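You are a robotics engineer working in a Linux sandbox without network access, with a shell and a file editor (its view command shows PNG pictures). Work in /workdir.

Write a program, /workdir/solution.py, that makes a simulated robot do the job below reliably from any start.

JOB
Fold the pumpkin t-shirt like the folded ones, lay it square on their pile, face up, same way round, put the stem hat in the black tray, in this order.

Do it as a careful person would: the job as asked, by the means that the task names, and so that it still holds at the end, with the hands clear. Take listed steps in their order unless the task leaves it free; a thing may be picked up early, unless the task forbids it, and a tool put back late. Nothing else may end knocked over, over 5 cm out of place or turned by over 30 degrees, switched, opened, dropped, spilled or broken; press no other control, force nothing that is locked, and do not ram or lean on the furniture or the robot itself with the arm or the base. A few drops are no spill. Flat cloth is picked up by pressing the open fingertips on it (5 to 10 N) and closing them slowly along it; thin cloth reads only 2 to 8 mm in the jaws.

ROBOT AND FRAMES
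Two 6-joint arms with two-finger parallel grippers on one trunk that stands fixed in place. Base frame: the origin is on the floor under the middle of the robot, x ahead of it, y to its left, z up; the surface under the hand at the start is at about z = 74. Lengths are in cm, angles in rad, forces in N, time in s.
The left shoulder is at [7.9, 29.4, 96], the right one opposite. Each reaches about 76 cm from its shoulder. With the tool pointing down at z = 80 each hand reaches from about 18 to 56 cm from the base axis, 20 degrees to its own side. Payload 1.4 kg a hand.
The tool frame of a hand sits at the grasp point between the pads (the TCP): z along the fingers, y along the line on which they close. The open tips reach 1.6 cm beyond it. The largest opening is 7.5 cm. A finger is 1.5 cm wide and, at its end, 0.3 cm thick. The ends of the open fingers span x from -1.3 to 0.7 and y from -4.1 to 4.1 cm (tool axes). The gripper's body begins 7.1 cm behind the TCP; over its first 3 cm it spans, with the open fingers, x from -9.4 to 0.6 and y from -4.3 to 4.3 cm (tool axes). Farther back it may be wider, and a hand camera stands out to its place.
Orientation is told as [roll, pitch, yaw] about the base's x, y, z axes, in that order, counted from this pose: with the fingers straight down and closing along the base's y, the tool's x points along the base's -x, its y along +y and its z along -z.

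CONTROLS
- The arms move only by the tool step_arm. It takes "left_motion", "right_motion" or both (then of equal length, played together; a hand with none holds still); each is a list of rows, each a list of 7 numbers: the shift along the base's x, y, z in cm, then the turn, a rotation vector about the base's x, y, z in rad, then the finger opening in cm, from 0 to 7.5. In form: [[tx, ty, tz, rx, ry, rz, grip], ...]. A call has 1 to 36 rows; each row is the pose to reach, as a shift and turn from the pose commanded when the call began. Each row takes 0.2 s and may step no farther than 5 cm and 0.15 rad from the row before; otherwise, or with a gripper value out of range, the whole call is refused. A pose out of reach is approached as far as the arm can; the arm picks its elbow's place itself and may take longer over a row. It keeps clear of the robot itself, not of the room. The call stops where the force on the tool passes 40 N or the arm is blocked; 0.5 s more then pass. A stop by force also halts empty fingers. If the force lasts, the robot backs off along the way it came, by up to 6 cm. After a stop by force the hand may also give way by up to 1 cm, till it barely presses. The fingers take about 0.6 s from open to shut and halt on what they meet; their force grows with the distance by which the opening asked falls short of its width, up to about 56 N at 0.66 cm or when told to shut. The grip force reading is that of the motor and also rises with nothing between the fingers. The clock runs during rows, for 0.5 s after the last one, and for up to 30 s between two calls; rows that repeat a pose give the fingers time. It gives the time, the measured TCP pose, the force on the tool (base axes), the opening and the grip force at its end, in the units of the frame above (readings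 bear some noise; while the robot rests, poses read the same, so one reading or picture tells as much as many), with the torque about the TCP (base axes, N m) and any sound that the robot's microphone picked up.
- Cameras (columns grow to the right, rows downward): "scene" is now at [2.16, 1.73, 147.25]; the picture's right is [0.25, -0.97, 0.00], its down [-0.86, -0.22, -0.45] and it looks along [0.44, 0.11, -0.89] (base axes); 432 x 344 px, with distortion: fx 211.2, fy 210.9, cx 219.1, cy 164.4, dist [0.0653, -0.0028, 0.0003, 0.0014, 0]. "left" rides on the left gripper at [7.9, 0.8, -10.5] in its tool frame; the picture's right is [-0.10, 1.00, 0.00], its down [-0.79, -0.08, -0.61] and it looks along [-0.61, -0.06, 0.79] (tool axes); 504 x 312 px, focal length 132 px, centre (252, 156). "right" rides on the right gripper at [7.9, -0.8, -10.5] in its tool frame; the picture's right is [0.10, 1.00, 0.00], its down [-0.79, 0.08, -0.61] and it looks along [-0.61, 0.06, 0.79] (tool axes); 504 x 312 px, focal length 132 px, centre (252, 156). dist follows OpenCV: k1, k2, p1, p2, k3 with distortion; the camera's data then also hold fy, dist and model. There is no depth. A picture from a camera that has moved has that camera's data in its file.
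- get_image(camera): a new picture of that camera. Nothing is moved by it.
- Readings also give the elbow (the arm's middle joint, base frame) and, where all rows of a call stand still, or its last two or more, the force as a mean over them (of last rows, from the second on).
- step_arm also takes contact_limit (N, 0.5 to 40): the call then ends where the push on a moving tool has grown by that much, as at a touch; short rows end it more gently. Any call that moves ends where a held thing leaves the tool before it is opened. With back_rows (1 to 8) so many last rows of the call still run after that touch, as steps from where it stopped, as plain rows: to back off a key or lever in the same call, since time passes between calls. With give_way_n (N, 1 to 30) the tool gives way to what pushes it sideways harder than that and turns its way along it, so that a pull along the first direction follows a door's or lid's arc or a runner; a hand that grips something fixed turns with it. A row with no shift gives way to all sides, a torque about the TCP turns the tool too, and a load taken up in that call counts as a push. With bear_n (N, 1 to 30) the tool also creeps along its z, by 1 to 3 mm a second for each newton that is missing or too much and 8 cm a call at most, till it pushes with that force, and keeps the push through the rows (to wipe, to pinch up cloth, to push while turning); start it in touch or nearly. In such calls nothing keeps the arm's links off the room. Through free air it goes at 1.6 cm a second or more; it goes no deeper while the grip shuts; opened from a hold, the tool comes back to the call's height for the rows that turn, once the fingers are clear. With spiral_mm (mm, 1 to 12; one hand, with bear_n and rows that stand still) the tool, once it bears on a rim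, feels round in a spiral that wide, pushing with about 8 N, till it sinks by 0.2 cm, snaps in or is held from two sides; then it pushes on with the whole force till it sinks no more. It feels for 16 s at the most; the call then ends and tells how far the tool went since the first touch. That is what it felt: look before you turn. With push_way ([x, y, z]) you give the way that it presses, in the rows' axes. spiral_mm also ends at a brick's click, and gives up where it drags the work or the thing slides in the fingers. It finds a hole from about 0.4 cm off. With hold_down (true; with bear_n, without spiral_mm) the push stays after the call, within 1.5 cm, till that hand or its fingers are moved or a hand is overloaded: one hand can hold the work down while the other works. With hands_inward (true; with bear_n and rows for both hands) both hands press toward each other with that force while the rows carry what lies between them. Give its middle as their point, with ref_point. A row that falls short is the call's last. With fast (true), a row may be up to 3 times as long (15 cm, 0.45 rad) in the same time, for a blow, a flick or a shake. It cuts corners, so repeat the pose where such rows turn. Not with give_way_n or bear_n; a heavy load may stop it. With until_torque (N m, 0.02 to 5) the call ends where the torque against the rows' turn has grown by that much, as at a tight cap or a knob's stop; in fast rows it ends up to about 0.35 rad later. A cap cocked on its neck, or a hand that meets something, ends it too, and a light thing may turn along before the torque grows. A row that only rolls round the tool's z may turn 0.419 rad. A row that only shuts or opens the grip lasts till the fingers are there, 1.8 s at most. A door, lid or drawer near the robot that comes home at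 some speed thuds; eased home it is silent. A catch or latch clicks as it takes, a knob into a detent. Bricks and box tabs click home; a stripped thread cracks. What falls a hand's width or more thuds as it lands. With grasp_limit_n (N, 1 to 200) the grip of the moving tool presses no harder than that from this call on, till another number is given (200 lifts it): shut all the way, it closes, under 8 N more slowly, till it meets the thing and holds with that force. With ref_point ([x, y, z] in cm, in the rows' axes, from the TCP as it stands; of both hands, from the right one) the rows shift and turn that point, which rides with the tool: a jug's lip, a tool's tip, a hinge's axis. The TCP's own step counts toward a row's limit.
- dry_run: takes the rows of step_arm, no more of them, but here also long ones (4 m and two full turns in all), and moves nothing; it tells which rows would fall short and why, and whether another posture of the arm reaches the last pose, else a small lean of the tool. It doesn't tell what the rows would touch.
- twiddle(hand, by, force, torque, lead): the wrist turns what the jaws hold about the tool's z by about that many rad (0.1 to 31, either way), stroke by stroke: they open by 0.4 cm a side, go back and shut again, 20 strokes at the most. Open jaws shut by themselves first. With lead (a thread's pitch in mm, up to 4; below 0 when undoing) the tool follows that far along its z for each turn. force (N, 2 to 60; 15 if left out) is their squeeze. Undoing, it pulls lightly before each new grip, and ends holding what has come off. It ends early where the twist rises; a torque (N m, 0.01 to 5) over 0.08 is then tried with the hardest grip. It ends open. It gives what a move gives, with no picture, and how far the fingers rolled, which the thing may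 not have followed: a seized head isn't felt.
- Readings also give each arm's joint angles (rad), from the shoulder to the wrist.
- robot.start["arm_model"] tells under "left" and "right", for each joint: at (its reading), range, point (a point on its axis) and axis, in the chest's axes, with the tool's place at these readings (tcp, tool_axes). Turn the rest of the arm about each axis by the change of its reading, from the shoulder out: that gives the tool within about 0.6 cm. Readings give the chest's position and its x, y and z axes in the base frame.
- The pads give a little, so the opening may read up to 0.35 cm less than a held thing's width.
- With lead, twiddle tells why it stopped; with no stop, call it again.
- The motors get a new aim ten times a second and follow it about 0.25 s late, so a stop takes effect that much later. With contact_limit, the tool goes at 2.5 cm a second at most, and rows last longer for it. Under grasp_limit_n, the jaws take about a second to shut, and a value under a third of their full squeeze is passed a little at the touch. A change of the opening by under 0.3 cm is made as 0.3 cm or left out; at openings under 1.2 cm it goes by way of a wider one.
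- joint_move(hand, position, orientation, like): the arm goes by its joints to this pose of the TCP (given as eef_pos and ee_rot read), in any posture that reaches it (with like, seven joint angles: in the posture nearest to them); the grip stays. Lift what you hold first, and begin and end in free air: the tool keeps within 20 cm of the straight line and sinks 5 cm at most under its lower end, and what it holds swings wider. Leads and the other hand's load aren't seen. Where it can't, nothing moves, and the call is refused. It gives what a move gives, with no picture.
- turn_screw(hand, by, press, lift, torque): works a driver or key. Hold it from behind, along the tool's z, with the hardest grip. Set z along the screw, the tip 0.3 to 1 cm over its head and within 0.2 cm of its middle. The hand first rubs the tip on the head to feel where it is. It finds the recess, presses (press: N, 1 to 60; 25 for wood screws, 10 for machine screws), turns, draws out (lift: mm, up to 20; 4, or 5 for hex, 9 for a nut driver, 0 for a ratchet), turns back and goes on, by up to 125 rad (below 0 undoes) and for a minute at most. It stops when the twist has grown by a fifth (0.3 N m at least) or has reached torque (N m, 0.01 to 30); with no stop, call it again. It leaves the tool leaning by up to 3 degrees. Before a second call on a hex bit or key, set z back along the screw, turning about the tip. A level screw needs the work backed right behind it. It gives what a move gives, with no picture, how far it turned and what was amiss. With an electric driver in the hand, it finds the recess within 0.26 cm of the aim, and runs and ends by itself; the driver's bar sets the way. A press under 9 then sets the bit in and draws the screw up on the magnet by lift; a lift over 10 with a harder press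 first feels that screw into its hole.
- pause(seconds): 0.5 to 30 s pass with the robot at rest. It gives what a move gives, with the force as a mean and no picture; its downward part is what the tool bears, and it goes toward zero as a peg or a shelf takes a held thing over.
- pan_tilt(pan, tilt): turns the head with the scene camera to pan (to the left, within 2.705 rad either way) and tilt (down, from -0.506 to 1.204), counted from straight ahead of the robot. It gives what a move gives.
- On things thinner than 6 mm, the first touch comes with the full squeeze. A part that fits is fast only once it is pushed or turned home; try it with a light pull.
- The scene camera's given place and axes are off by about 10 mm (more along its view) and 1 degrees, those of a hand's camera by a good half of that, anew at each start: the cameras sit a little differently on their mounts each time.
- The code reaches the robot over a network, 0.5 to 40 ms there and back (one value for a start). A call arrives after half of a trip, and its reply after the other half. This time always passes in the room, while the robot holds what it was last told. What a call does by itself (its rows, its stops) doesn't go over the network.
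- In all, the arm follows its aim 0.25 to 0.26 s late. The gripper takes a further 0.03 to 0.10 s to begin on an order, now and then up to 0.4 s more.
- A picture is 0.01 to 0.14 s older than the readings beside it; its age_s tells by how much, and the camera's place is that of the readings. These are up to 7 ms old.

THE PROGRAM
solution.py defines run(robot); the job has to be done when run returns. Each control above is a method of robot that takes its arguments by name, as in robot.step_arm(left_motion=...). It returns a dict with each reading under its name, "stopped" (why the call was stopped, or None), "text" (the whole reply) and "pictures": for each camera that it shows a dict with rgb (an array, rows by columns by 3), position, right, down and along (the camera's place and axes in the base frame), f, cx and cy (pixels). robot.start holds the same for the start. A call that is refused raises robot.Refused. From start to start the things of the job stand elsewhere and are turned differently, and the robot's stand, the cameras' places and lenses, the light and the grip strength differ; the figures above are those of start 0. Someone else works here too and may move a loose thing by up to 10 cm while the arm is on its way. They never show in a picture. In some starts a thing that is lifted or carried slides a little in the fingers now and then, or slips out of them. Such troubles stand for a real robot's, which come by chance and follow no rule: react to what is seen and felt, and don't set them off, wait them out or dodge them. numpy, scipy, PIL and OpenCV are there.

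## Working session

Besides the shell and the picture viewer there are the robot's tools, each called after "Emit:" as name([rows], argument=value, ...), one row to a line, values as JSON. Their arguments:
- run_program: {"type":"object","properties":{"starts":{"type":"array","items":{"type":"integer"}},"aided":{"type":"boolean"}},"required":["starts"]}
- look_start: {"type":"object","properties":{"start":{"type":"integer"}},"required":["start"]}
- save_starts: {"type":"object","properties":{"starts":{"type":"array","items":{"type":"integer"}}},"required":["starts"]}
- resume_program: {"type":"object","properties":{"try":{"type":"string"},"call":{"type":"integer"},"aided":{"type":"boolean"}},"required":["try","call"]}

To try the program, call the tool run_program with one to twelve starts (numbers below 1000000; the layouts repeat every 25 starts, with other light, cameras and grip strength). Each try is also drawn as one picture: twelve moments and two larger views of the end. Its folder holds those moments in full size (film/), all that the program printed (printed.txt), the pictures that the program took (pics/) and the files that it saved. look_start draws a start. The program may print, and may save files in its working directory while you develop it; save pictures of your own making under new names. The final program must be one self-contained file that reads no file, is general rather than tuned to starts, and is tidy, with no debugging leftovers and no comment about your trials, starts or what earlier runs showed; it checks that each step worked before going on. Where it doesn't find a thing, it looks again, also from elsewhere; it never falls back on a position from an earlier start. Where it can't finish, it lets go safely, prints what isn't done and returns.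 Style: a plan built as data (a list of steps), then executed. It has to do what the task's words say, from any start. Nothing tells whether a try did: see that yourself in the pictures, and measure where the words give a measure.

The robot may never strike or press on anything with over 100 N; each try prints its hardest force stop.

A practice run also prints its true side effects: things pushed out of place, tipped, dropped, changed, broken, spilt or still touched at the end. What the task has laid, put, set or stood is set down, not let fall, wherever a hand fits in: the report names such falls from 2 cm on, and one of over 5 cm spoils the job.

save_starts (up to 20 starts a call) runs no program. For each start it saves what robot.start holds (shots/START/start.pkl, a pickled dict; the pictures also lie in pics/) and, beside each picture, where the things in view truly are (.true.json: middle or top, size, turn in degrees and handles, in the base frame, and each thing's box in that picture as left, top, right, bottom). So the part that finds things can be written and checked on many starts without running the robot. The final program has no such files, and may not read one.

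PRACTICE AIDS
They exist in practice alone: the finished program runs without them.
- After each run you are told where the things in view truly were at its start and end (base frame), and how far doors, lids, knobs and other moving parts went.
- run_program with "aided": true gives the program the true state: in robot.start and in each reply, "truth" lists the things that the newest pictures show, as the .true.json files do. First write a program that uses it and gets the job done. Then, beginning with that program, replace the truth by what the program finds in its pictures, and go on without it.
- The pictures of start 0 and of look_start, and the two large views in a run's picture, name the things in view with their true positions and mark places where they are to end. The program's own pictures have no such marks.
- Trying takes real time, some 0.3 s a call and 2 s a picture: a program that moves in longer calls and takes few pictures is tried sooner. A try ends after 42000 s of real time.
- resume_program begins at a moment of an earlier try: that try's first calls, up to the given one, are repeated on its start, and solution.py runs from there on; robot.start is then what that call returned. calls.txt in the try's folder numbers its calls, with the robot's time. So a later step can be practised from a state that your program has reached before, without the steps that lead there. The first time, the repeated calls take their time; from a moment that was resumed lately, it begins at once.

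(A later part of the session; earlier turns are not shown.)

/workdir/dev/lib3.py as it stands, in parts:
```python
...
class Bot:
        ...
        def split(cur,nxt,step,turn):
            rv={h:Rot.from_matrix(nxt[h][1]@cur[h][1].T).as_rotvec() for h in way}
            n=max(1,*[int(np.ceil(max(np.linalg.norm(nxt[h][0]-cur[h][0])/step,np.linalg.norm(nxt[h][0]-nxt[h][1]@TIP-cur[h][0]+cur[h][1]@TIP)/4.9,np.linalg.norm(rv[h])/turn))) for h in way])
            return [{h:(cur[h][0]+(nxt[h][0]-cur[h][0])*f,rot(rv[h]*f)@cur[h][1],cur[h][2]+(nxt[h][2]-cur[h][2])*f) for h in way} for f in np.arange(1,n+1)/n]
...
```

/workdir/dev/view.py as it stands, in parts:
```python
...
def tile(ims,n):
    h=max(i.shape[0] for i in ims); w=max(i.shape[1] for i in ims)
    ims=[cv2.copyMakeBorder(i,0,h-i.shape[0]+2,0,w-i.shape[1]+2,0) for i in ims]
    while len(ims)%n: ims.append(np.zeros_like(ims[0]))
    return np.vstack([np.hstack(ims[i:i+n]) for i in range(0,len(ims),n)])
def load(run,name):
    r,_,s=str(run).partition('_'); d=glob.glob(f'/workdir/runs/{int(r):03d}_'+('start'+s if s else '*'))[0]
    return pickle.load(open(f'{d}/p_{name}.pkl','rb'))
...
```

```bash
cd /workdir; ls dev; ls; cat dev/b2.py
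```

```text
run 31 started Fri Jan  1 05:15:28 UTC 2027
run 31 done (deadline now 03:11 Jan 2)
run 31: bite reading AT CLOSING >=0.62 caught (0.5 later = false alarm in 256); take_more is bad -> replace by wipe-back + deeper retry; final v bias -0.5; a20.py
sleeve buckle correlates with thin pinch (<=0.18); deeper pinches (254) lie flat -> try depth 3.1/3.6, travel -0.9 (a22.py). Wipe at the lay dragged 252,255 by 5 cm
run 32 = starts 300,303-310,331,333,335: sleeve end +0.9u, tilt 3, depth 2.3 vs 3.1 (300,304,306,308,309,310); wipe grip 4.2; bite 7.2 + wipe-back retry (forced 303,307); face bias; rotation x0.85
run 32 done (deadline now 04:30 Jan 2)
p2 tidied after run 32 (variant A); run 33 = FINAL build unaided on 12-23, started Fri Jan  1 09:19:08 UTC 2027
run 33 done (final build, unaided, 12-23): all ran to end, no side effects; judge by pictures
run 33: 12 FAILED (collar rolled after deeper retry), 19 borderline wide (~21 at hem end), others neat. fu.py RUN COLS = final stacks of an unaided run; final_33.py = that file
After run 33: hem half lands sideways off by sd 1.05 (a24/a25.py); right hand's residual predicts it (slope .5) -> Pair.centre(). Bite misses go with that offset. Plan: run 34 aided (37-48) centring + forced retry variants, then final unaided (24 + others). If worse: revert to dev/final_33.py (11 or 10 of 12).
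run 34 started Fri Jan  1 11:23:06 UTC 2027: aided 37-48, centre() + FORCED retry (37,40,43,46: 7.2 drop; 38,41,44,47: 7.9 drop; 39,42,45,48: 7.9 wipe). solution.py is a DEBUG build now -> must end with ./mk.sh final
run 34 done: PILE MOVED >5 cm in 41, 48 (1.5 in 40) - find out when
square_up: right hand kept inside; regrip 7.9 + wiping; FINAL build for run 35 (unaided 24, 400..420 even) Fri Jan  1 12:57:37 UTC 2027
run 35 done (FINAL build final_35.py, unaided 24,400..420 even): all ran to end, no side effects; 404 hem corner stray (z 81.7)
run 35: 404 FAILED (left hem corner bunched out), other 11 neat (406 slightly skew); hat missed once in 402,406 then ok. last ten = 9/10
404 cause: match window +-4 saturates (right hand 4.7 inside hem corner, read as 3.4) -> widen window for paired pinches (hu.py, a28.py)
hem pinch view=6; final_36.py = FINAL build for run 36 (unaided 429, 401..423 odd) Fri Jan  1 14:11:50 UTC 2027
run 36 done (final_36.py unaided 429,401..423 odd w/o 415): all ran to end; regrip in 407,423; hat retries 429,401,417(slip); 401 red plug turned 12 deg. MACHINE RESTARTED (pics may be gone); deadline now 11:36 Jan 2
run 36 judged from film.png (eu.py): 423, 429 FAILED (hem half sticks out 2-3 cm); 401,407,419 borderline. Hem corners' spread S grows from ~6.5 to 9-14 during handling -> investigate (a29.py)
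context reset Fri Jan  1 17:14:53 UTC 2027: analysing hem-half offset from pictures (p_*.pkl of aided runs)
run 37 (aided DEBUG build, diagnosis of hard starts; b1.py stages viewer, b2.py side-fold table, b3.py shoulders) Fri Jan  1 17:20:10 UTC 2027
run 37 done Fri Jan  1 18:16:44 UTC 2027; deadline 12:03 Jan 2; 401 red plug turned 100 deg
run 37 findings: mount_error None in 12% (hand's shadow behind tips) -> bad pinches, lumps, plug touched: look from higher + retry. Layout 4: right hand truly 3 cm high at swing's end -> over-fold. Hem travel = mean of hands' read travel +0.33 (sd .29); scene cam sees collar between hands (7s3/7s4) -> scene-based centring (b8.py)
context reset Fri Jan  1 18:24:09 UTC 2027: writing fixes after run 37
scene cam sees whole fold line while sleeve is held -> 2-DOF loop (hem+chest), b16.py; cross fold: use floor offsets felt at hem pinch (b11/b12: sd .65->.52, DRIFT .3); calibrate: median of 3 poses incl. paired
run 38 (aided DEBUG; draw_in 2-DOF, calibrate x3, Pair.felt; old_p*_37.py = before) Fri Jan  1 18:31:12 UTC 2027
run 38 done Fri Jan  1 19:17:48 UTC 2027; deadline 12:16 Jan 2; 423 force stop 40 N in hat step
a1.py
a10.py
a11.py
a12.py
a13.py
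a14.py
a15.py
a16.py
a17.py
a18.py
a19.py
a2.py
a20.py
a21.py
a22.py
a23.py
a24.py
a25.py
a26.py
a27.py
a28.py
a29.py
a3.py
a30.py
a4.py
a5.py
a6.py
a6b.py
a7.py
a8.py
a9.py
b1.py
b10.py
b11.py
b12.py
b13.py
b14.py
b15.py
b16.py
b17.py
b2.py
b3.py
b4.py
b5.py
b6.py
b7.py
b8.py
b9.py
cal.py
debug.py
e1.py
e10.py
e11.py
e12.py
e2.py
e3.py
e4.py
e5.py
e6.py
e7.py
e8.py
e9.py
eu.py
fake.py
fin.py
final_33.py
final_35.py
final_36.py
fm.py
fu.py
grid.py
h1.py
hatu.py
hu.py
k2.py
kin.py
last.py
lg.sh
lib0.py
lib1.py
lib2.py
lib3.py
lib4.py
log.txt
mk.sh
mu.py
mv.py
old_p1_20.py
old_p1_21.py
old_p1_24.py
old_p1_27.py
old_p1_28.py
old_p1_29.py
old_p1_30.py
old_p1_31.py
old_p1_32.py
old_p1_33.py
old_p1_37.py
old_p2_20.py
old_p2_21.py
old_p2_24.py
old_p2_27.py
old_p2_28.py
old_p2_29.py
old_p2_30.py
old_p2_31.py
old_p2_32.py
old_p2_33.py
old_p2_34.py
old_p2_34b.py
old_p2_35.py
old_p2_37.py
old_var_27.py
old_var_28.py
old_var_29.py
old_var_30.py
old_var_31.py
old_var_32.py
old_var_34.py
p1.py
p2.py
pr.py
su.py
sv.py
t.py
t1.py
t2.py
t3.py
t4.py
t5.py
t6.py
true_piles.json
tv.py
var.py
view.py
wu.py
xu.py
z.py
dev
pics
runs
shots
solution.py
start0
v
# b2.py RUN..: per side fold: pinch reading, hem excess, correction, neck shift; strip's half widths from the picture about the true nape
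from view import *
import re, p1 as Q
num=lambda t:np.array([float(x) for x in re.findall(r'-?\d+\.?\d*',t)])
for run in sys.argv[1:]:
  for d in sorted(glob.glob(f'/workdir/runs/{int(run):03d}_start*')):
    s=d.split('start')[-1]; txt=open(d+'/log.txt').read(); out=f'{s:>3}'
    a=num(re.findall(r'pic 0s0 (.*)',txt)[0]); out+=f' y{a[13]:3.0f}'
    for st in (2,4):
        sec=txt[txt.index(f'== {st} '):txt.index(f'== {st+1} ')]; sd=1 if st==2 else -1
        if ' swing ' not in sec: continue
        P=[num(x) for x in re.findall(r'pic \d+\w\d+ (.*)',sec)]; a=P[0]; Pa=[num(x) for x in re.findall(r'pic \d+\w\d+ (.*)',sec[sec.index(' swing '):])]
        u=num(re.findall(r'pic 0s0 (.*)',txt)[0]); u=u[12:14]-(u[0:2]+u[3:5])/2; u/=np.linalg.norm(u); v=-sd*np.array([-u[1],u[0]]); k=6 if st==2 else 9
        m=re.findall(r'pinch_up ([lr])\[(.*?)\]\[(.*?)\] F\[(.*?)\] o([\d.]+)',sec)[-1]; hw=re.findall(r"hem_width (.*)",sec)
        g=lambda p:'%4.1f,%4.1f'%((p[k:k+2]-p[12:14])@u+38.5,(p[k:k+2]-p[12:14])@v)
        out+=f" | {m[0]} o{float(m[4]):.2f} ex {len(hw)} {hw[0]}>{hw[-1]} tip {g(Pa[0])} > {g(Pa[-3])} > {g(Pa[-1])} neck {(Pa[-1][12:14]-a[12:14])@v:4.1f} top{Pa[-1][15]-74:.1f}"
    p,r,_=load(f'{run}_{s}','7s0'); T=[t for t in r['truth'] if t['name']=='pumpkin t-shirt'][0]; C=np.array(T['corners'])[:,:2]; C=C[np.argsort(C[:,0])]; n=np.array(T['neck'])[:2]
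    u=C[2:].mean(0)-C[:2].mean(0); u/=np.linalg.norm(u); v=np.array([-u[1],u[0]]); h=sorted((C[2:]-n)@v)
    out+=f" | sh {h[1]:4.1f} {-h[0]:4.1f} hem {abs((C[0]-C[1])@v):4.1f}"
    print(out)
```

```bash
cd /workdir/dev; ls ../runs | tail -15; python3 b2.py 38
```

```text
037_start423
037_start429
037_start454
038_start12
038_start303
038_start309
038_start310
038_start401
038_start406
038_start407
038_start419
038_start423
038_start429
038_start454
038_start46
 12 y 15 | l o0.33 ex 3 0.12 0.68>-0.39 -0.11 tip 32.0,-1.5 > 31.4, 1.1 > 31.0, 3.6 neck -1.5 top2.6 | r o0.26 ex 2 -0.45 1.57>-1.16 0.29 tip 31.7,-3.3 > 31.1,-0.3 > 31.2, 2.0 neck -0.4 top2.8 | sh  9.2  9.7 hem 15.0
303 y 10 | l o0.29 ex 2 -0.76 0.82>-0.79 0.32 tip 32.1,-1.6 > 31.8, 0.1 > 31.9, 2.5 neck -1.1 top2.7 | r o0.36 ex 3 0.82 1.79>0.20 0.32 tip 30.6,-2.6 > 29.6, 1.6 > 29.4, 3.6 neck -1.2 top2.7 | sh  9.7  8.4 hem 16.6
309 y 26 | l o0.24 ex 3 0.54 0.36>-0.35 -0.13 tip 31.4,-0.7 > 31.8, 0.7 > 31.7, 3.9 neck -1.1 top2.8 | l o0.28 ex 1 0.06 -0.24>0.06 -0.24 tip 32.2,-0.7 > 32.2,-0.7 > 30.4, 4.0 neck -1.7 top2.7 | sh  9.4  8.5 hem 16.5
310 y 14 | l o0.21 ex 1 0.07 -0.18>0.07 -0.18 tip 32.3,-0.7 > 32.3,-0.7 > 30.5, 3.8 neck -1.7 top2.4 | r o0.25 ex 3 0.80 0.78>0.14 -0.33 tip 30.5,-2.9 > 30.5,-1.0 > 30.0, 1.7 neck -0.5 top2.9 | sh  8.7  9.3 hem 17.1
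401 y 25 | l o0.21 ex 3 2.37 1.62>-0.12 0.13 tip 32.3,-2.3 > 33.0, 1.9 > 31.7, 3.6 neck -1.0 top2.5 | l o0.27 ex 3 0.85 0.85>-0.14 0.10 tip 31.4,-2.4 > 31.3, 0.4 > 31.3, 2.3 neck -1.5 top2.7 | sh  9.3  9.6 hem 17.1
406 y 19 | l o0.23 ex 3 2.31 1.35>-0.41 -0.10 tip 31.7,-2.1 > 32.8, 1.4 > 31.4, 4.0 neck -1.0 top2.4 | l o0.18 ex 3 2.29 2.03>0.30 -0.20 tip 32.2,-2.9 > 32.4, 2.2 > 31.7, 2.3 neck -1.5 top3.3 | sh  8.8  8.7 hem 17.6
407 y 24 | l o0.21 ex 3 2.36 1.36>-0.40 0.09 tip 31.8,-2.1 > 32.9, 1.8 > 31.4, 4.6 neck -1.4 top2.6 | l o0.21 ex 1 0.10 0.22>0.10 0.22 tip 31.7,-2.3 > 31.7,-2.3 > 31.4, 1.6 neck -1.6 top2.5 | sh  8.8  9.7 hem 16.9
419 y 25 | l o0.22 ex 3 2.33 1.33>-0.25 -0.02 tip 31.8,-2.4 > 33.0, 1.6 > 31.8, 4.5 neck -1.3 top2.5 | l o0.19 ex 3 1.89 0.69>0.20 0.25 tip 32.0,-3.0 > 33.3,-1.0 > 31.3, 1.4 neck -1.5 top2.5 | sh  8.7  9.7 hem 17.0
423 y 19 | l o0.22 ex 3 0.23 0.58>-0.11 -0.05 tip 32.4,-1.0 > 31.8, 1.5 > 30.8, 4.4 neck -1.4 top2.5 | l o0.19 ex 3 1.95 -0.05>0.20 -0.30 tip 32.0,-2.5 > 33.9,-2.6 > 32.7,-0.1 neck -1.8 top3.2 | sh  8.7  9.1 hem 17.3
429 y 10 | l o0.29 ex 3 0.89 -0.07>0.39 -0.32 tip 31.5,-0.2 > 32.9, 0.2 > 30.8, 4.3 neck -1.2 top2.3 | r o0.25 ex 3 0.48 0.37>0.23 0.12 tip 30.4,-2.1 > 30.4,-0.7 > 31.0, 3.5 neck -1.6 top2.7 | sh  8.8  9.5 hem 16.8
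454 y 10 | l o0.26 ex 3 0.44 -0.04>0.41 -0.10 tip 31.2,-0.1 > 31.9, 0.2 > 31.5, 4.1 neck -1.3 top2.3 | r o0.26 ex 2 0.33 0.48>0.33 0.23 tip 30.3,-2.0 > 29.9,-1.2 > 30.7, 3.3 neck -1.4 top2.3 | sh  8.8  9.5 hem 17.0
 46 y 20 | l o0.20 ex 3 2.22 1.72>0.01 0.02 tip 32.0,-2.8 > 32.5, 1.5 > 31.1, 3.6 neck -0.5 top2.4 | l o0.17 ex 3 2.61 1.43>0.02 -0.01 tip 32.0,-2.5 > 33.4, 0.8 > 32.1, 2.3 neck -1.5 top3.3 | sh  8.8  7.9 hem 16.9
```

```bash
cd /workdir/dev; cat view.py a12.py b1.py; python3 a12.py 38 13s0
```

```text
import numpy as np, cv2, pickle, sys, glob, os
def project(p,P):
    d=np.asarray(P,float)-p['position']; z=d@p['along']; x=d@p['right']/z; y=d@p['down']/z
    if 'dist' in p:
        k1,k2,p1,p2,k3=p['dist']; r=x*x+y*y; s=1+k1*r+k2*r*r+k3*r**3
        x,y=x*s+2*p1*x*y+p2*(r+2*x*x),y*s+p1*(r+2*y*y)+2*p2*x*y
    u=p['cx']+p['f']*x; v=p['cy']+p.get('fy',p['f'])*y
    return np.where(z>0,u,-1),np.where(z>0,v,-1)
def top(p,z=74.3,x=(12,72),y=(-42,52),s=8,grid=True):
    X,Y=np.meshgrid(np.arange(x[1],x[0],-1/s),np.arange(y[1],y[0],-1/s),indexing='ij')
    u,v=project(p,np.stack([X,Y,np.full_like(X,z)],-1))
    im=cv2.remap(np.ascontiguousarray(p['rgb'][:,:,::-1]),u.astype('f4'),v.astype('f4'),cv2.INTER_CUBIC)
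    if grid:
        for a in range(int(np.ceil(x[0]/10))*10,x[1],10):
            cv2.putText(im,str(a),(0,int((x[1]-a)*s)+4),0,.4,(255,255,255),1)
            for b in range(int(np.ceil(y[0]/10))*10,y[1],10):
                cv2.drawMarker(im,(int((y[1]-b)*s),int((x[1]-a)*s)),(255,255,255),0,5)
                cv2.putText(im,str(b),(int((y[1]-b)*s)-8,10),0,.4,(255,255,255),1)
    return im
def tile(ims,n):
    h=max(i.shape[0] for i in ims); w=max(i.shape[1] for i in ims)
    ims=[cv2.copyMakeBorder(i,0,h-i.shape[0]+2,0,w-i.shape[1]+2,0) for i in ims]
    while len(ims)%n: ims.append(np.zeros_like(ims[0]))
    return np.vstack([np.hstack(ims[i:i+n]) for i in range(0,len(ims),n)])
def load(run,name):
    r,_,s=str(run).partition('_'); d=glob.glob(f'/workdir/runs/{int(r):03d}_'+('start'+s if s else '*'))[0]
    return pickle.load(open(f'{d}/p_{name}.pkl','rb'))
if __name__=='__main__':
    # view.py run cols name[:t] ...   (t: top view)
    run=sys.argv[1]; ims=[]
    for n in sys.argv[3:]:
        name,*o=n.split(':'); p,r,_=load(run,name)
        if o and o[0]=='t':
            im=top(p,z=float(o[1]) if len(o)>1 else 74.3,s=5.4)
            for t in r.get('truth',[]):
                if t['name']=='pumpkin t-shirt':
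                    for c in t['own_corners']+[t['neck']]: cv2.circle(im,(int((52-c[1])*5.4),int((72-c[0])*5.4)),2,(255,0,0),-1)
        elif o and o[0]=='z': im=cv2.resize(p['rgb'][60:216,126:378,::-1],None,fx=2,fy=2,interpolation=cv2.INTER_CUBIC)
        else: im=np.ascontiguousarray(p['rgb'][:,:,::-1])
        im=cv2.convertScaleAbs(im,alpha=1.25)
        cv2.putText(im,name,(20,im.shape[0]-8),0,.6,(0,255,255),1); ims.append(im)
    cv2.imwrite('/workdir/v/o.png',tile(ims,int(sys.argv[2])))
# a12.py RUN [name]: laid shirt in the pile's frame (pile: u +-9.95, v +-9, nape 8.7)
from view import *
run=sys.argv[1]; names=sys.argv[2:] or ['13s0','S13']
for d in sorted(glob.glob(f'/workdir/runs/{int(run):03d}_start*')):
    s=d.split('start')[-1]; prev=None
    for name in names:
        try: p,r,_=load(f'{run}_{s}',name)
        except Exception: continue
        P=[t for t in r['truth'] if t['name'].startswith('folded')]; T=[t for t in r['truth'] if t['name']=='pumpkin t-shirt'][0]
        if not P: continue
        P=max(P,key=lambda t:t['centre'][2]); c=np.array(P['centre']); a=np.radians(P['yaw']+90); R=np.array([[np.cos(a),np.sin(a)],[-np.sin(a),np.cos(a)]])
        f=lambda q:(np.array(q)[...,:2]-c[:2])@R.T
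        C=f(T['corners']); C=np.array([C[np.argmax(C@w)] for w in ((-1,1),(-1,-1),(1,1),(1,-1))])
        g=lambda q:'%5.1f,%5.1f'%tuple(q)
        out=f"NL{g(C[0])} NR{g(C[1])} FL{g(C[2])} FR{g(C[3])} nape{g(f(T['neck']))} z{T['neck'][2]-78.1:4.1f} hem{g(f(T['own_corners'][0]))}|{g(f(T['own_corners'][1]))} mid{g(f(T['centre']))} h{T['top_z']-78.1:.1f} o{T['lies_open']}"
        if out!=prev: print(s if prev is None else '  +',out)
        prev=out
# b1.py RUN starts [K]: strip's far half, packet, turned packet, laid shirt; all with the collar up
from view import *
run=sys.argv[1]; k=float(os.environ.get('K',9)); ims=[]
names=os.environ.get('N','7s0,7s1,10s0,S13').split(',')
for s in sys.argv[2].split(','):
    for name in names:
        try: p,r,_=load(f'{run}_{s}',name)
        except Exception: ims.append(np.zeros_like(ims[-1])); continue
        T=[t for t in r['truth'] if t['name']=='pumpkin t-shirt'][0]; n=np.array(T['neck']); c=np.array(T['centre'])
        strip=name=='7s0'
        if strip: c=n+(c-n)/np.linalg.norm((c-n)[:2])*18.5
        hx=21 if strip else 13; kk=k*13/hx
        x=(c[0]-hx,c[0]+hx); y=(c[1]-13,c[1]+13)
        z=79.8 if name.endswith('13') or name.startswith('13') else 75.
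        X,Y=np.meshgrid(np.linspace(x[1],x[0],int(26*k)),np.linspace(y[1],y[0],int(26*kk)),indexing='ij')
        P=np.stack([X,Y,0*X+z],-1)
        import p1 as Q
        cc,rr=Q.project(p,P); im=cv2.remap(p['rgb'][...,::-1].copy(),cc.astype('f4'),rr.astype('f4'),cv2.INTER_CUBIC)
        im=cv2.convertScaleAbs(im,alpha=235/np.percentile(im[...,2],90))
        if n[0]<c[0]: im=np.ascontiguousarray(im[::-1,::-1])
        cv2.putText(im,f'{s}/{name}',(2,12),0,.45,(0,255,255),1); ims.append(im)
rows=[np.hstack(ims[i:i+len(names)]) for i in range(0,len(ims),len(names))]
cols=int(os.environ.get('C',2))
while len(rows)%cols: rows.append(np.zeros_like(rows[0]))
cv2.imwrite('/workdir/v/o.png',np.vstack([np.hstack(rows[i:i+cols]) for i in range(0,len(rows),cols)]))
12 NL -8.8,  9.7 NR-10.4, -8.4 FL  6.9,  9.0 FR  6.9, -8.6 nape  8.0,  0.7 z 0.3 hem  5.7,  3.3|  5.4, -4.3 mid -1.9,  0.3 h3.4 o0.28
303 NL-11.9,  7.3 NR -9.8,-10.8 FL  7.0,  7.5 FR  7.4, -9.4 nape  7.4, -0.5 z 0.1 hem  4.1,  5.0|  2.1, -5.7 mid -2.9, -1.2 h3.2 o0.3
309 NL -7.4,  7.1 NR -6.7,-11.0 FL  9.4,  6.8 FR 10.0, -8.6 nape 10.6, -0.6 z-0.2 hem  8.3,  3.3|  7.9, -6.3 mid  0.8, -1.5 h3.7 o0.27
310 NL -9.7,  9.5 NR-10.4, -8.8 FL  7.2,  9.4 FR  7.2, -8.2 nape  7.7,  0.1 z 0.3 hem  6.2,  5.9|  4.9, -5.5 mid -1.9,  0.1 h3.4 o0.29
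401 NL -5.6,  8.1 NR -6.6,-10.3 FL 10.7,  7.9 FR 11.0, -9.3 nape 11.6, -0.5 z 1.4 hem 10.4,  4.3|  9.3, -6.8 mid  2.0, -0.9 h3.3 o0.29
406 NL -6.2,  7.9 NR -9.6, -7.5 FL  9.3,  8.5 FR  8.7, -8.4 nape  7.5,  0.0 z 3.3 hem  8.6,  4.8|  6.1, -5.3 mid  0.2,  0.4 h5.2 o0.26
407 NL -4.9,  9.1 NR -5.6, -9.4 FL 12.3,  8.5 FR 12.3, -8.4 nape 12.5, -0.3 z-1.7 hem 10.1,  3.0| 10.0, -6.5 mid  3.1, -0.3 h3.5 o0.29
419 NL -8.6,  9.9 NR -8.1, -9.0 FL  6.9, 10.6 FR  9.0, -7.3 nape  8.8,  1.2 z 0.1 hem  6.9,  6.9|  6.3, -5.7 mid -0.9,  0.8 h3.8 o0.29
423 NL -7.1,  8.3 NR -7.6, -9.0 FL 10.6,  8.0 FR 10.1, -9.5 nape 10.8, -1.1 z 1.0 hem  9.5,  5.5|  7.0, -6.5 mid  1.2, -0.6 h4.4 o0.28
429 NL -5.7,  6.4 NR -6.3, -8.5 FL 10.0,  7.3 FR 11.1,-10.3 nape 11.3, -3.0 z 0.4 hem  8.5,  3.7|  8.8, -7.1 mid  2.1, -1.7 h4.2 o0.27
454 NL -7.9,  9.2 NR -6.6, -9.1 FL  9.4,  9.2 FR 10.0, -7.7 nape 10.4,  0.3 z 0.4 hem  8.7,  5.0|  6.8, -5.0 mid  0.6,  0.2 h3.5 o0.29
46 NL -4.6, 10.2 NR -4.5, -7.8 FL 12.5,  7.1 FR 11.3, -8.6 nape 11.2, -0.7 z-0.8 hem 10.3,  3.2|  9.1, -5.4 mid  2.5,  0.6 h4.6 o0.27
```

```bash
cd /workdir/dev; sed -n '/== 10 /,/== 14 /p' ../runs/038_start407/log.txt | cut -c1-260
```

```text
== 10 measure the pile (call 113) bias [-0.3  0.8]
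114 pic 10s0 [[36.2, 24.6, 75.0], [35.9, 14.0, 76.2], [38.6, 24.6, 74.6], [37.9, 18.7, 75.2]] [31.4, 20.7, 74.2] 77.6
115 [139] come l[30. -4.3 85.9][0 -33 -87] F[0 1 0] o4.02/0 r[31. -20.6 85.7][1 -33 92] F[-1 0 0] o3.96/0 
116 [140] carry l[32.6 -6.7 81.9][-9 -33 -82] F[-2 2 1] o4.02/0 r[33.3 -19. 81.7][9 -32 88] F[-1 -1 0] o3.96/0 
117 pic 10l0 [[36.2, 24.6, 75.0], [35.9, 14.0, 76.2], [38.6, 24.6, 74.6], [37.9, 18.7, 75.2]] [31.4, 20.7, 74.2] 77.6
  > match [-0.9 -2. ] q0.99 at [35.72 -6.66]
118 pic 10r0 [[36.2, 24.6, 75.0], [35.9, 14.0, 76.2], [38.6, 24.6, 74.6], [37.9, 18.7, 75.2]] [31.4, 20.7, 74.2] 77.6
  > match [-0.4  1.5] q0.98 at [ 37.   -18.14]
119 [141] carry l[31.6 -4.9 80.6][-10 -31 -81] F[1 -1 -1] o4.02/0 r[33.3 -17.2 81.7][8 -32 89] F[0 0 1] o3.96/0 
120 pic 10l1 [[36.2, 24.6, 75.0], [35.9, 14.0, 76.2], [38.6, 24.6, 74.6], [37.9, 18.7, 75.2]] [31.4, 20.7, 74.2] 77.6
  > match [ 0.  -0.5] q0.95 at [35.72 -7.16]
121 pic 10r1 [[36.2, 24.6, 75.0], [35.9, 14.0, 76.2], [38.6, 24.6, 74.6], [37.9, 18.7, 75.2]] [31.4, 20.7, 74.2] 77.6
  > match [-0.1  0.4] q0.95 at [ 36.9  -17.74]
122 [142] rise l[31.6 -4.9 86.9][-10 -32 -82] F[0 0 -2] o4.02/0 r[32.8 -17.3 87.3][10 -32 88] F[0 0 -1] o3.96/0 
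  > after: True shirt [26.91 23.9 ] -4.8 box [42.11 18.92] -1.0 [21.5  18.33  1.  ]
== 11 take the folded shirt by its open end (call 122) bias [-0.3  0.8]
123 [144] come l[34.8 26. 82.4][7 -32 -95] F[1 1 1] o5.34/0 r[34.6 15.1 83.4][-7 -33 93] F[-2 -2 0] o5.46/0 
124 pic 11l0 [[36.2, 24.6, 75.0], [35.9, 14.0, 76.2], [38.6, 24.6, 74.6], [37.9, 18.7, 75.2]] [31.4, 20.7, 74.2] 77.6
  > match [0.6 0.8] q0.98 at [31.56 26.51]
125 pic 11r0 [[36.2, 24.6, 75.0], [35.9, 14.0, 76.2], [38.6, 24.6, 74.6], [37.9, 18.7, 75.2]] [31.4, 20.7, 74.2] 77.6
  > match [-1.3  2.7] q0.98 at [29.48 18.32]
126 [145] land_on_edges l[35.4 26.8 77.6][7 -32 -95] F[-1 -1 1] o5.34/0 r[33.3 16.5 78.6][-7 -34 93] F[0 1 0] o5.46/0 
127 pic 11l1 [[36.2, 24.6, 75.0], [35.9, 14.0, 76.2], [38.6, 24.6, 74.6], [37.9, 18.7, 75.2]] [31.4, 20.7, 74.2] 77.6
  > match [0.1 0.2] q0.98 at [31.66 26.71]
128 pic 11r1 [[36.2, 24.6, 75.0], [35.9, 14.0, 76.2], [38.6, 24.6, 74.6], [37.9, 18.7, 75.2]] [31.4, 20.7, 74.2] 77.6
  > match [-0.4  2.2] q0.98 at [29.05 18.65]
129 [146] land_on_edges l[35.5 26.7 75.6][7 -32 -95] F[0 1 0] o7.5/0 r[32.8 16.8 76.4][-7 -34 93] F[1 1 1] o7.47/0 
130 [148] press l[35.8 26.6 75. ][8 -32 -95] F[-2 1 6] o7.5/0 r[33. 17. 76.2][-8 -34 93] F[-2 -3 7] o7.47/0 
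131 pic 11l2 [[36.5, 24.7, 75.2], [36.4, 14.4, 75.4], [38.8, 24.5, 74.3], [38.0, 18.8, 75.3]] [31.5, 20.8, 74.2] 77.4
  > match [ 0.2 -0.6] q0.99 at [31.86 26.11]
132 pic 11r2 [[36.5, 24.7, 75.2], [36.4, 14.4, 75.4], [38.8, 24.5, 74.3], [38.0, 18.8, 75.3]] [31.5, 20.8, 74.2] 77.4
  > match [0.4 1.1] q0.99 at [29.42 17.76]
133 [152] pinch_up l[40.1 25.9 75.5][31 -31 -108] F[-1 0 6] o0.75/52 r[37.1 18.3 76.5][-32 -34 106] F[-2 -1 5] o0.9/51 
134 [153] lift l[40.2 26.5 76.6][27 -31 -106] F[0 -1 -1] o0.75/52 r[36.9 17.5 77.1][-28 -30 104] F[0 0 0] o0.9/51 
135 [154] missed_layers l[41.7 26.7 78.2][27 -31 -106] F[0 0 -1] o0.75/52 r[38.3 17.2 78.6][-28 -30 104] F[0 1 -1] o0.9/50 
136 pic 11l3 [[41.2, 24.1, 79.1], [39.1, 15.3, 77.8], [41.5, 24.5, 75.8], [41.8, 18.6, 77.2]] [38.8, 21.0, 76.7] 80.1
137 pic 11r3 [[41.2, 24.1, 79.1], [39.1, 15.3, 77.8], [41.5, 24.5, 75.8], [41.8, 18.6, 77.2]] [38.8, 21.0, 76.7] 80.1
138 [154] missed_layers l[40.9 26.6 77.3][28 -31 -106] F[0 0 1] o0.75/52 r[37.4 17.4 77.8][-28 -30 104] F[2 4 0] o0.9/50 
  > missed_layers []
  > take_edge [11.18  5.77 -5.11]
139 [156] carry l[40.2 26. 79.4][2 -34 -92] F[-1 -1 0] o0.75/52 r[37.7 16. 81.4][-3 -34 91] F[-2 0 0] o0.87/50 
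140 pic 11l4 [[40.5, 23.6, 80.9], [38.7, 14.2, 80.8], [39.7, 23.9, 77.6], [40.6, 17.9, 78.6]] [37.8, 20.3, 79.7] 82.2
141 pic 11r4 [[40.5, 23.6, 80.9], [38.7, 14.2, 80.8], [39.7, 23.9, 77.6], [40.6, 17.9, 78.6]] [37.8, 20.3, 79.7] 82.2
  > after: True shirt [26.91 23.9 ] -4.8 box [42.11 18.92] -1.0 [21.5  18.33  1.  ]
== 12 lay it on the pile (call 141) bias [-0.3  0.8]
142 [158] carry l[43.9 26. 95.5][6 -34 -95] F[-1 -1 -2] o0.75/51 r[41.1 15.6 96.5][-8 -40 94] F[-3 -1 -1] o0.87/50 
143 [162] carry l[17.6 -8.2 96.3][4 -34 -90] F[1 -3 1] o0.75/52 r[19. -18. 95.9][-5 -34 96] F[1 1 0] o0.87/50 
144 pic 12l0 [[18.7, -9.3, 96.4], [19.6, -19.0, 95.8], [18.5, -8.8, 92.2], [20.5, -14.7, 93.3]] [17.5, -12.9, 94.9] 98.0
145 pic 12r0 [[18.7, -9.3, 96.4], [19.6, -19.0, 95.8], [18.5, -8.8, 92.2], [20.5, -14.7, 93.3]] [17.5, -12.9, 94.9] 98.0
146 [166] carry l[29.2 -7.3 84.8][-4 -34 -85] F[-2 1 0] o0.75/52 r[30. -17.6 83.9][5 -34 91] F[-2 1 -1] o0.87/50 
147 [167] carry l[32.7 -7.1 81.4][-8 -34 -83] F[-1 0 1] o0.75/52 r[33.7 -17.2 80.9][8 -33 89] F[-2 1 0] o0.87/50 
148 pic 12l1 [[33.6, -8.3, 82.0], [34.2, -17.7, 81.5], [30.6, -8.1, 79.2], [33.2, -13.6, 78.6]] [31.9, -11.8, 81.0] 83.6
149 [170] release l[40.9 -3.9 85.6][12 -32 -93] F[1 -1 0] o4.23/0 r[42. -19.3 85.2][-11 -32 99] F[0 0 -1] o4.17/0 
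150 pic 12l2 [[38.1, -8.1, 78.6], [38.5, -17.6, 77.7], [32.7, -8.0, 79.5], [34.7, -13.9, 78.6]] [40.7, -11.2, 76.4] 81.6
151 [171] let_fall l[37.8 2. 88.7][12 -32 -93] F[2 -1 -1] o4.23/0 r[39.9 -25.5 88.8][-12 -32 99] F[1 0 0] o4.17/0 
  > after: True shirt [26.91 23.9 ] -4.8 box [42.11 18.92] -1.0 [21.5  18.33  1.  ]
== 13 set it square on the pile (call 151) bias [-0.3  0.8]
152 [176] park l[24. 49.8 97.3][-1 -16 45] F[1 1 0] o3.93/0 r[24.1 -44.8 97.1][-3 -15 -29] F[0 0 0] o3.96/0 
153 pic 13s0 [[38.1, -8.1, 78.6], [38.5, -17.6, 77.7], [32.7, -8.0, 79.5], [34.7, -13.9, 78.6]] [40.7, -11.2, 76.4] 81.6
  > match_face shift [4.79 0.19] turn -3.0 q0.98
154 [182] come l[30.1 -7.1 87.7][1 -33 -88] F[0 0 0] o2.13/0 r[31.2 -18. 87.1][1 -32 91] F[1 0 0] o2.16/0 
155 [182] drag l[30.1 -7.3 83.4][1 -33 -88] F[0 0 1] o2.13/0 r[31.5 -18. 83.6][-1 -33 91] F[-1 1 1] o2.16/0 
156 [185] press l[30.1 -7.4 81.1][1 -33 -88] F[0 0 1] o2.04/0 r[31.4 -18. 81.1][-1 -33 92] F[-1 0 1] o1.86/0 
157 [187] press l[30.2 -7.6 80.2][1 -34 -88] F[0 2 4] o2.04/0 r[31.5 -17.9 79.8][-1 -33 92] F[0 0 4] o1.86/0 
158 [190] drag l[26.5 -8.7 80.4][5 -37 -88] F[4 0 4] o2.01/0 r[28.9 -17.3 79.7][-8 -34 99] F[4 -1 4] o1.83/0 
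159 [191] drag l[24.3 -8.2 80.5][5 -39 -88] F[3 -1 3] o2.01/0 r[26.8 -17.7 79.8][-9 -35 100] F[4 0 5] o1.83/0 
160 [192] drag l[24.1 -7.9 80.5][5 -39 -89] F[2 -1 4] o2.04/0 r[26.3 -17.8 79.8][-9 -35 100] F[3 1 6] o1.83/0 
161 [193] drag l[24.3 -7.7 80.5][5 -40 -89] F[1 -2 3] o2.04/0 r[26.3 -18. 79.8][-9 -35 100] F[3 1 4] o1.83/0 
162 [194] lift l[24.3 -7.3 82.8][0 -32 -86] F[0 1 0] o2.04/0 r[26.2 -17.9 82.8][0 -34 95] F[-1 0 0] o1.86/0 
163 [195] drag l[24. -5.2 86.9][0 -32 -85] F[1 -1 0] o2.04/0 r[26. -20.2 86.8][1 -33 94] F[1 1 -2] o1.86/0 
164 [200] park l[24.1 49.9 96.5][0 -16 45] F[0 0 -1] o3.84/0 r[24. -44.9 97. ][-2 -15 -29] F[0 0 1] o3.96/0 
165 pic 13s1 [[33.6, -7.8, 78.7], [34.2, -17.6, 78.6], [27.7, -7.8, 79.3], [30.3, -13.6, 78.6]] [36.3, -10.8, 78.2] 81.3
  > match_face shift [-0.43  0.51] turn 0.0 q0.98
  > square: True
  > after: True shirt [26.91 23.9 ] -4.8 box [42.11 18.92] -1.0 [21.5  18.33  1.  ]
== 14 put the hat in the tray (call 165) bias [-0.3  0.8]
```

```bash
cd /workdir/dev; for s in 406 46 423 407 401; do echo "--- $s"; sed -n '/== 4 /,/== 5 /p' ../runs/038_start$s/log.txt | grep -v "pic 4s" | sed 's/\[\[.*\]\]//' | cut -c1-150 | tail -n +4; done | head -150
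```

```text
--- 406
59 pic 4l0  [58.1, 20.7, 74.2] 76.4
  > match [ 1.4 -2.6] q0.95 at [49.54 -3.38]
60 [72] land_on_edges l[49.4 -2.6 78.1][0 -19 0] F[-3 4 -1] o5.59/0 
61 pic 4l1  [58.1, 20.7, 74.2] 76.4
  > match [-0.6 -0.5] q0.97 at [48.94 -3.88]
62 [73] land_on_edges l[49.3 -3.8 76.8][-1 -19 0] F[-1 0 0] o3.69/0 
63 [75] press l[49.2 -3.7 75.1][0 -19 0] F[0 0 5] o3.69/0 
64 pic 4l2  [58.1, 20.7, 74.2] 76.4
  > match [-0.4  0. ] q0.97 at [48.54 -3.88]
65 [78] pinch_up l[49.4 -3. 75.1][-2 -20 0] F[0 -1 5] o0.18/38 
66 [79] lift l[49.3 -2.9 78.1][0 -19 0] F[2 -2 0] o0.18/38 
67 [82] swing l[50.9 16.2 78.5][0 -16 0] F[0 0 1] o0.18/38 
  > hem_width 2.29 2.03
69 [84] draw_in l[50.8 19.4 77.5][0 -15 0] F[2 -1 0] o0.18/38 
  > hem_width 1.79 1.04
71 [85] draw_in l[51.4 21.5 77.6][0 -15 0] F[-2 0 0] o0.18/38 
  > hem_width 0.30 -0.20
73 pic 4l3  [58.2, 19.2, 74.2] 78.0
74 [87] release l[50.4 25.1 82.9][0 -14 0] F[1 0 0] o2.52/0 
75 pic 4l4  [58.2, 19.2, 74.2] 77.3
76 [88] rise l[50.3 25.1 86. ][0 -14 0] F[1 0 -1] o2.52/0 
77 [90] park l[23.9 49.8 98.3][0 -16 45] F[-1 -1 -1] o4.0/0 
  > after: True shirt [19.12 20.78] -0.7 out [21.26  9.24] [20.5  -9.27]
== 5 pull the hem clear of the robot (call 78) bias [-0.5  0.3]
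--- 46
51 pic 4l0  [56.9, 22.4, 74.2] 76.4
  > match [ 0.7 -2.8] q0.98 at [49.2  -2.05]
52 [60] land_on_edges l[49.1 -1.5 78.2][0 -17 2] F[-3 2 0] o5.49/0 
53 pic 4l1  [56.9, 22.4, 74.2] 76.4
  > match [-0.8 -0.5] q0.99 at [48.4  -2.55]
54 [61] land_on_edges l[48.6 -2.1 76.5][0 -16 2] F[-2 2 0] o3.69/0 
55 [63] press l[48.8 -2.3 74.8][0 -17 2] F[-1 1 6] o3.7/0 
56 pic 4l2  [56.9, 22.4, 74.2] 76.4
  > match [-0.4  0. ] q0.99 at [48.   -2.55]
57 [64] land_on_edges l[47.6 -1.8 76.9][1 -16 2] F[2 -2 0] o3.69/0 
58 [66] press l[47.9 -2.1 75.8][0 -17 2] F[-2 2 1] o3.69/0 
59 [69] press l[48. -2.2 74.9][-1 -17 2] F[-1 0 5] o3.7/0 
60 pic 4l3  [56.9, 22.4, 74.2] 76.4
  > match [-0.1  0. ] q0.99 at [47.9  -2.55]
61 [71] pinch_up l[48.3 -1.3 74.9][-2 -18 3] F[0 -2 5] o0.17/59 
62 [72] lift l[47.9 -0.9 77.4][0 -16 2] F[-2 2 1] o0.16/59 
63 [75] swing l[49.2 18.3 78.7][0 -14 3] F[0 0 1] o0.16/59 
  > hem_width 2.61 1.43
65 [77] draw_in l[49.8 21.4 78.3][0 -13 3] F[-1 0 0] o0.16/59 
  > hem_width 0.99 0.21
67 [78] draw_in l[50.6 21.8 78.3][0 -13 3] F[-2 1 0] o0.16/59 
  > hem_width 0.02 -0.01
69 pic 4l4  [57.0, 20.9, 74.2] 78.7
70 [80] release l[49.3 25.4 83.2][1 -12 3] F[1 1 0] o2.45/0 
71 pic 4l5  [57.0, 20.9, 74.2] 77.3
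72 [81] rise l[49.3 25.4 85.8][1 -12 3] F[0 0 -1] o2.45/0 
73 [84] park l[24.1 50.3 97.9][0 -16 45] F[-1 0 0] o4.05/0 
  > after: True shirt [17.85 22.8 ] 0.2 out [25.43  9.37] [31.62 -9.64]
== 5 pull the hem clear of the robot (call 74) bias [ 0.2 -0.7]
--- 423
42 pic 4l0  [56.0, 20.3, 74.2] 76.5
  > match [-1.2 -1.7] q0.98 at [46.61 -3.39]
43 [48] land_on_edges l[46.4 -3. 78.3][3 -16 1] F[-4 2 0] o5.5/0 
44 pic 4l1  [56.0, 20.3, 74.2] 76.5
  > match [-0.5 -0.2] q0.99 at [46.11 -3.59]
45 [48] land_on_edges l[46.4 -3.3 76.9][2 -16 1] F[1 -2 0] o3.71/0 
46 [51] press l[46.4 -3.3 74.5][2 -16 1] F[-2 2 4] o3.7/0 
47 pic 4l2  [56.0, 20.3, 74.2] 76.5
  > match [0.5 0.1] q0.96 at [46.61 -3.49]
48 [53] pinch_up l[46.6 -2.5 74.5][1 -18 2] F[1 -2 6] o0.19/55 
49 [54] lift l[46.2 -2.5 77.2][3 -16 1] F[-2 2 0] o0.19/55 
50 [58] swing l[47.6 16.4 78.8][0 -17 2] F[1 0 0] o0.19/55 
  > hem_width 1.95 -0.05
52 [59] draw_in l[49.2 16.6 78.5][0 -16 2] F[-1 1 0] o0.19/55 
  > hem_width 0.45 -0.30
54 [60] draw_in l[49.5 16.5 78.4][0 -16 2] F[-1 0 0] o0.19/55 
  > hem_width 0.20 -0.30
56 pic 4l3  [56.0, 18.5, 74.2] 79.8
57 [62] release l[48.2 20.3 83.1][0 -16 2] F[1 0 -1] o2.46/0 
58 pic 4l4  [56.0, 18.5, 74.2] 77.2
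59 [63] rise l[48.1 20.3 85.8][0 -15 2] F[0 0 0] o2.46/0 
60 [66] park l[23.6 49.9 98.2][0 -16 45] F[1 0 -2] o4.06/0 
  > after: True shirt [16.36 18.5 ] -0.2 out [37.86  9.11] [34.17 -9.9 ]
== 5 pull the hem clear of the robot (call 61) bias [1.  1.1]
--- 407
42 pic 4l0  [57.7, 24.9, 74.2] 76.6
  > match [ 0.8 -2.9] q0.97 at [49.53  0.65]
43 [46] land_on_edges l[49.4 1.1 78.2][1 -12 1] F[-4 3 0] o5.49/0 
44 pic 4l1  [57.7, 24.9, 74.2] 76.6
  > match [-0.8 -0.2] q0.99 at [48.73  0.45]
45 [48] land_on_edges l[49. 0.7 76.5][1 -12 1] F[1 0 0] o3.69/0 
46 [50] press l[49.1 0.7 74.6][1 -12 1] F[0 1 3] o3.69/0 
47 pic 4l2  [57.7, 24.9, 74.2] 76.6
  > match [-0.1  0. ] q0.97 at [48.63  0.45]
48 [52] pinch_up l[49.1 1.6 74.6][0 -12 1] F[1 -2 5] o0.21/58 
49 [53] lift l[48.9 1.7 77.2][1 -11 1] F[-3 2 -1] o0.21/58 
50 [57] swing l[50.4 20.8 78.6][0 -10 1] F[0 0 1] o0.21/58 
  > hem_width 0.10 0.22
52 pic 4l3  [57.9, 23.3, 74.2] 79.3
53 [59] release l[49.2 24.4 83.1][1 -8 2] F[1 -1 -1] o2.52/0 
54 pic 4l4  [57.9, 23.3, 74.2] 76.5
55 [60] rise l[49.2 24.5 85.8][1 -8 2] F[0 0 0] o2.52/0 
56 [63] park l[24.1 49.8 98.2][0 -16 44] F[0 0 -1] o4.08/0 
  > after: True shirt [19.75 21.66] -0.5 out [37.67  9.44] [32.84 -9.6 ]
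== 5 pull the hem clear of the robot (call 57) bias [-1.   3.4]
--- 401
43 pic 4l0  [59.1, 25.7, 74.2] 76.5
  > match [ 0.5 -2.7] q0.97 at [50.51  1.75]
44 [50] land_on_edges l[50.8 2.3 78.5][1 -14 0] F[-4 3 1] o5.5/0 
45 pic 4l1  [59.1, 25.7, 74.2] 76.5
  > match [-0.8 -0.4] q0.99 at [49.71  1.35]
46 [52] land_on_edges l[49.7 1.6 76.6][2 -12 0] F[1 0 1] o3.71/0 
47 [54] press l[49.7 1.6 74.6][2 -12 0] F[-1 0 2] o3.71/0 
48 pic 4l2  [59.1, 25.7, 74.2] 76.5
  > match [-0.2  0. ] q0.98 at [49.51  1.35]
49 [56] pinch_up l[49.8 2.6 74.7][1 -13 0] F[1 -3 6] o0.27/48 
50 [57] lift l[49.8 2.6 77. ][2 -12 0] F[-2 1 0] o0.27/48 
51 [60] swing l[51.4 21.7 79. ][0 -12 1] F[1 0 1] o0.27/48 
  > hem_width 0.85 0.85
53 [62] draw_in l[51.1 23.3 78.5][0 -11 1] F[1 0 0] o0.27/48 
  > hem_width 0.85 0.60
55 [63] draw_in l[51.3 24.6 78.4][0 -11 1] F[0 0 0] o0.27/47 
  > hem_width -0.14 0.10
57 pic 4l3  [59.1, 24.2, 74.2] 79.4
58 [65] release l[50.3 28.2 83.4][0 -10 1] F[0 -1 0] o2.47/0 
59 pic 4l4  [59.1, 24.2, 74.2] 76.7
60 [66] rise l[50.4 28.1 85.8][0 -10 1] F[-1 0 -1] o2.47/0 
61 [69] park l[24. 49.8 98.2][0 -16 45] F[-1 -1 -1] o4.07/0 
  > after: True shirt [19.35 26.3 ] -1.2 out [36.96  9.49] [35.11 -9.56]
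== 5 pull the hem clear of the robot (call 62) bias [0.8 0.3]
```

```bash
cd /workdir/dev; cat > c1.py <<'E'
# c1.py COLS run_start/name ...: raw hand pictures, centre crop
from view import *
ims=[]
for a in sys.argv[2:]:
    r,n=a.split('/'); p,_,_=load(r,n)
    im=np.ascontiguousarray(p['rgb'][40:250,102:402,::-1]); im=cv2.convertScaleAbs(im,alpha=235/np.percentile(im[...,2],90))
    cv2.putText(im,a,(2,12),0,.45,(0,255,255),1); ims.append(im)
cv2.imwrite('/workdir/v/o.png',tile(ims,int(sys.argv[1])))
E
python3 c1.py 4 38_406/4l2 38_46/4l3 38_423/4l2 38_407/4l2 38_406/4l3 38_46/4l4 38_423/4l3 38_407/4l3 38_406/4l4 38_46/4l5 38_423/4l4 38_407/4l4
```

```text
(no output)
```

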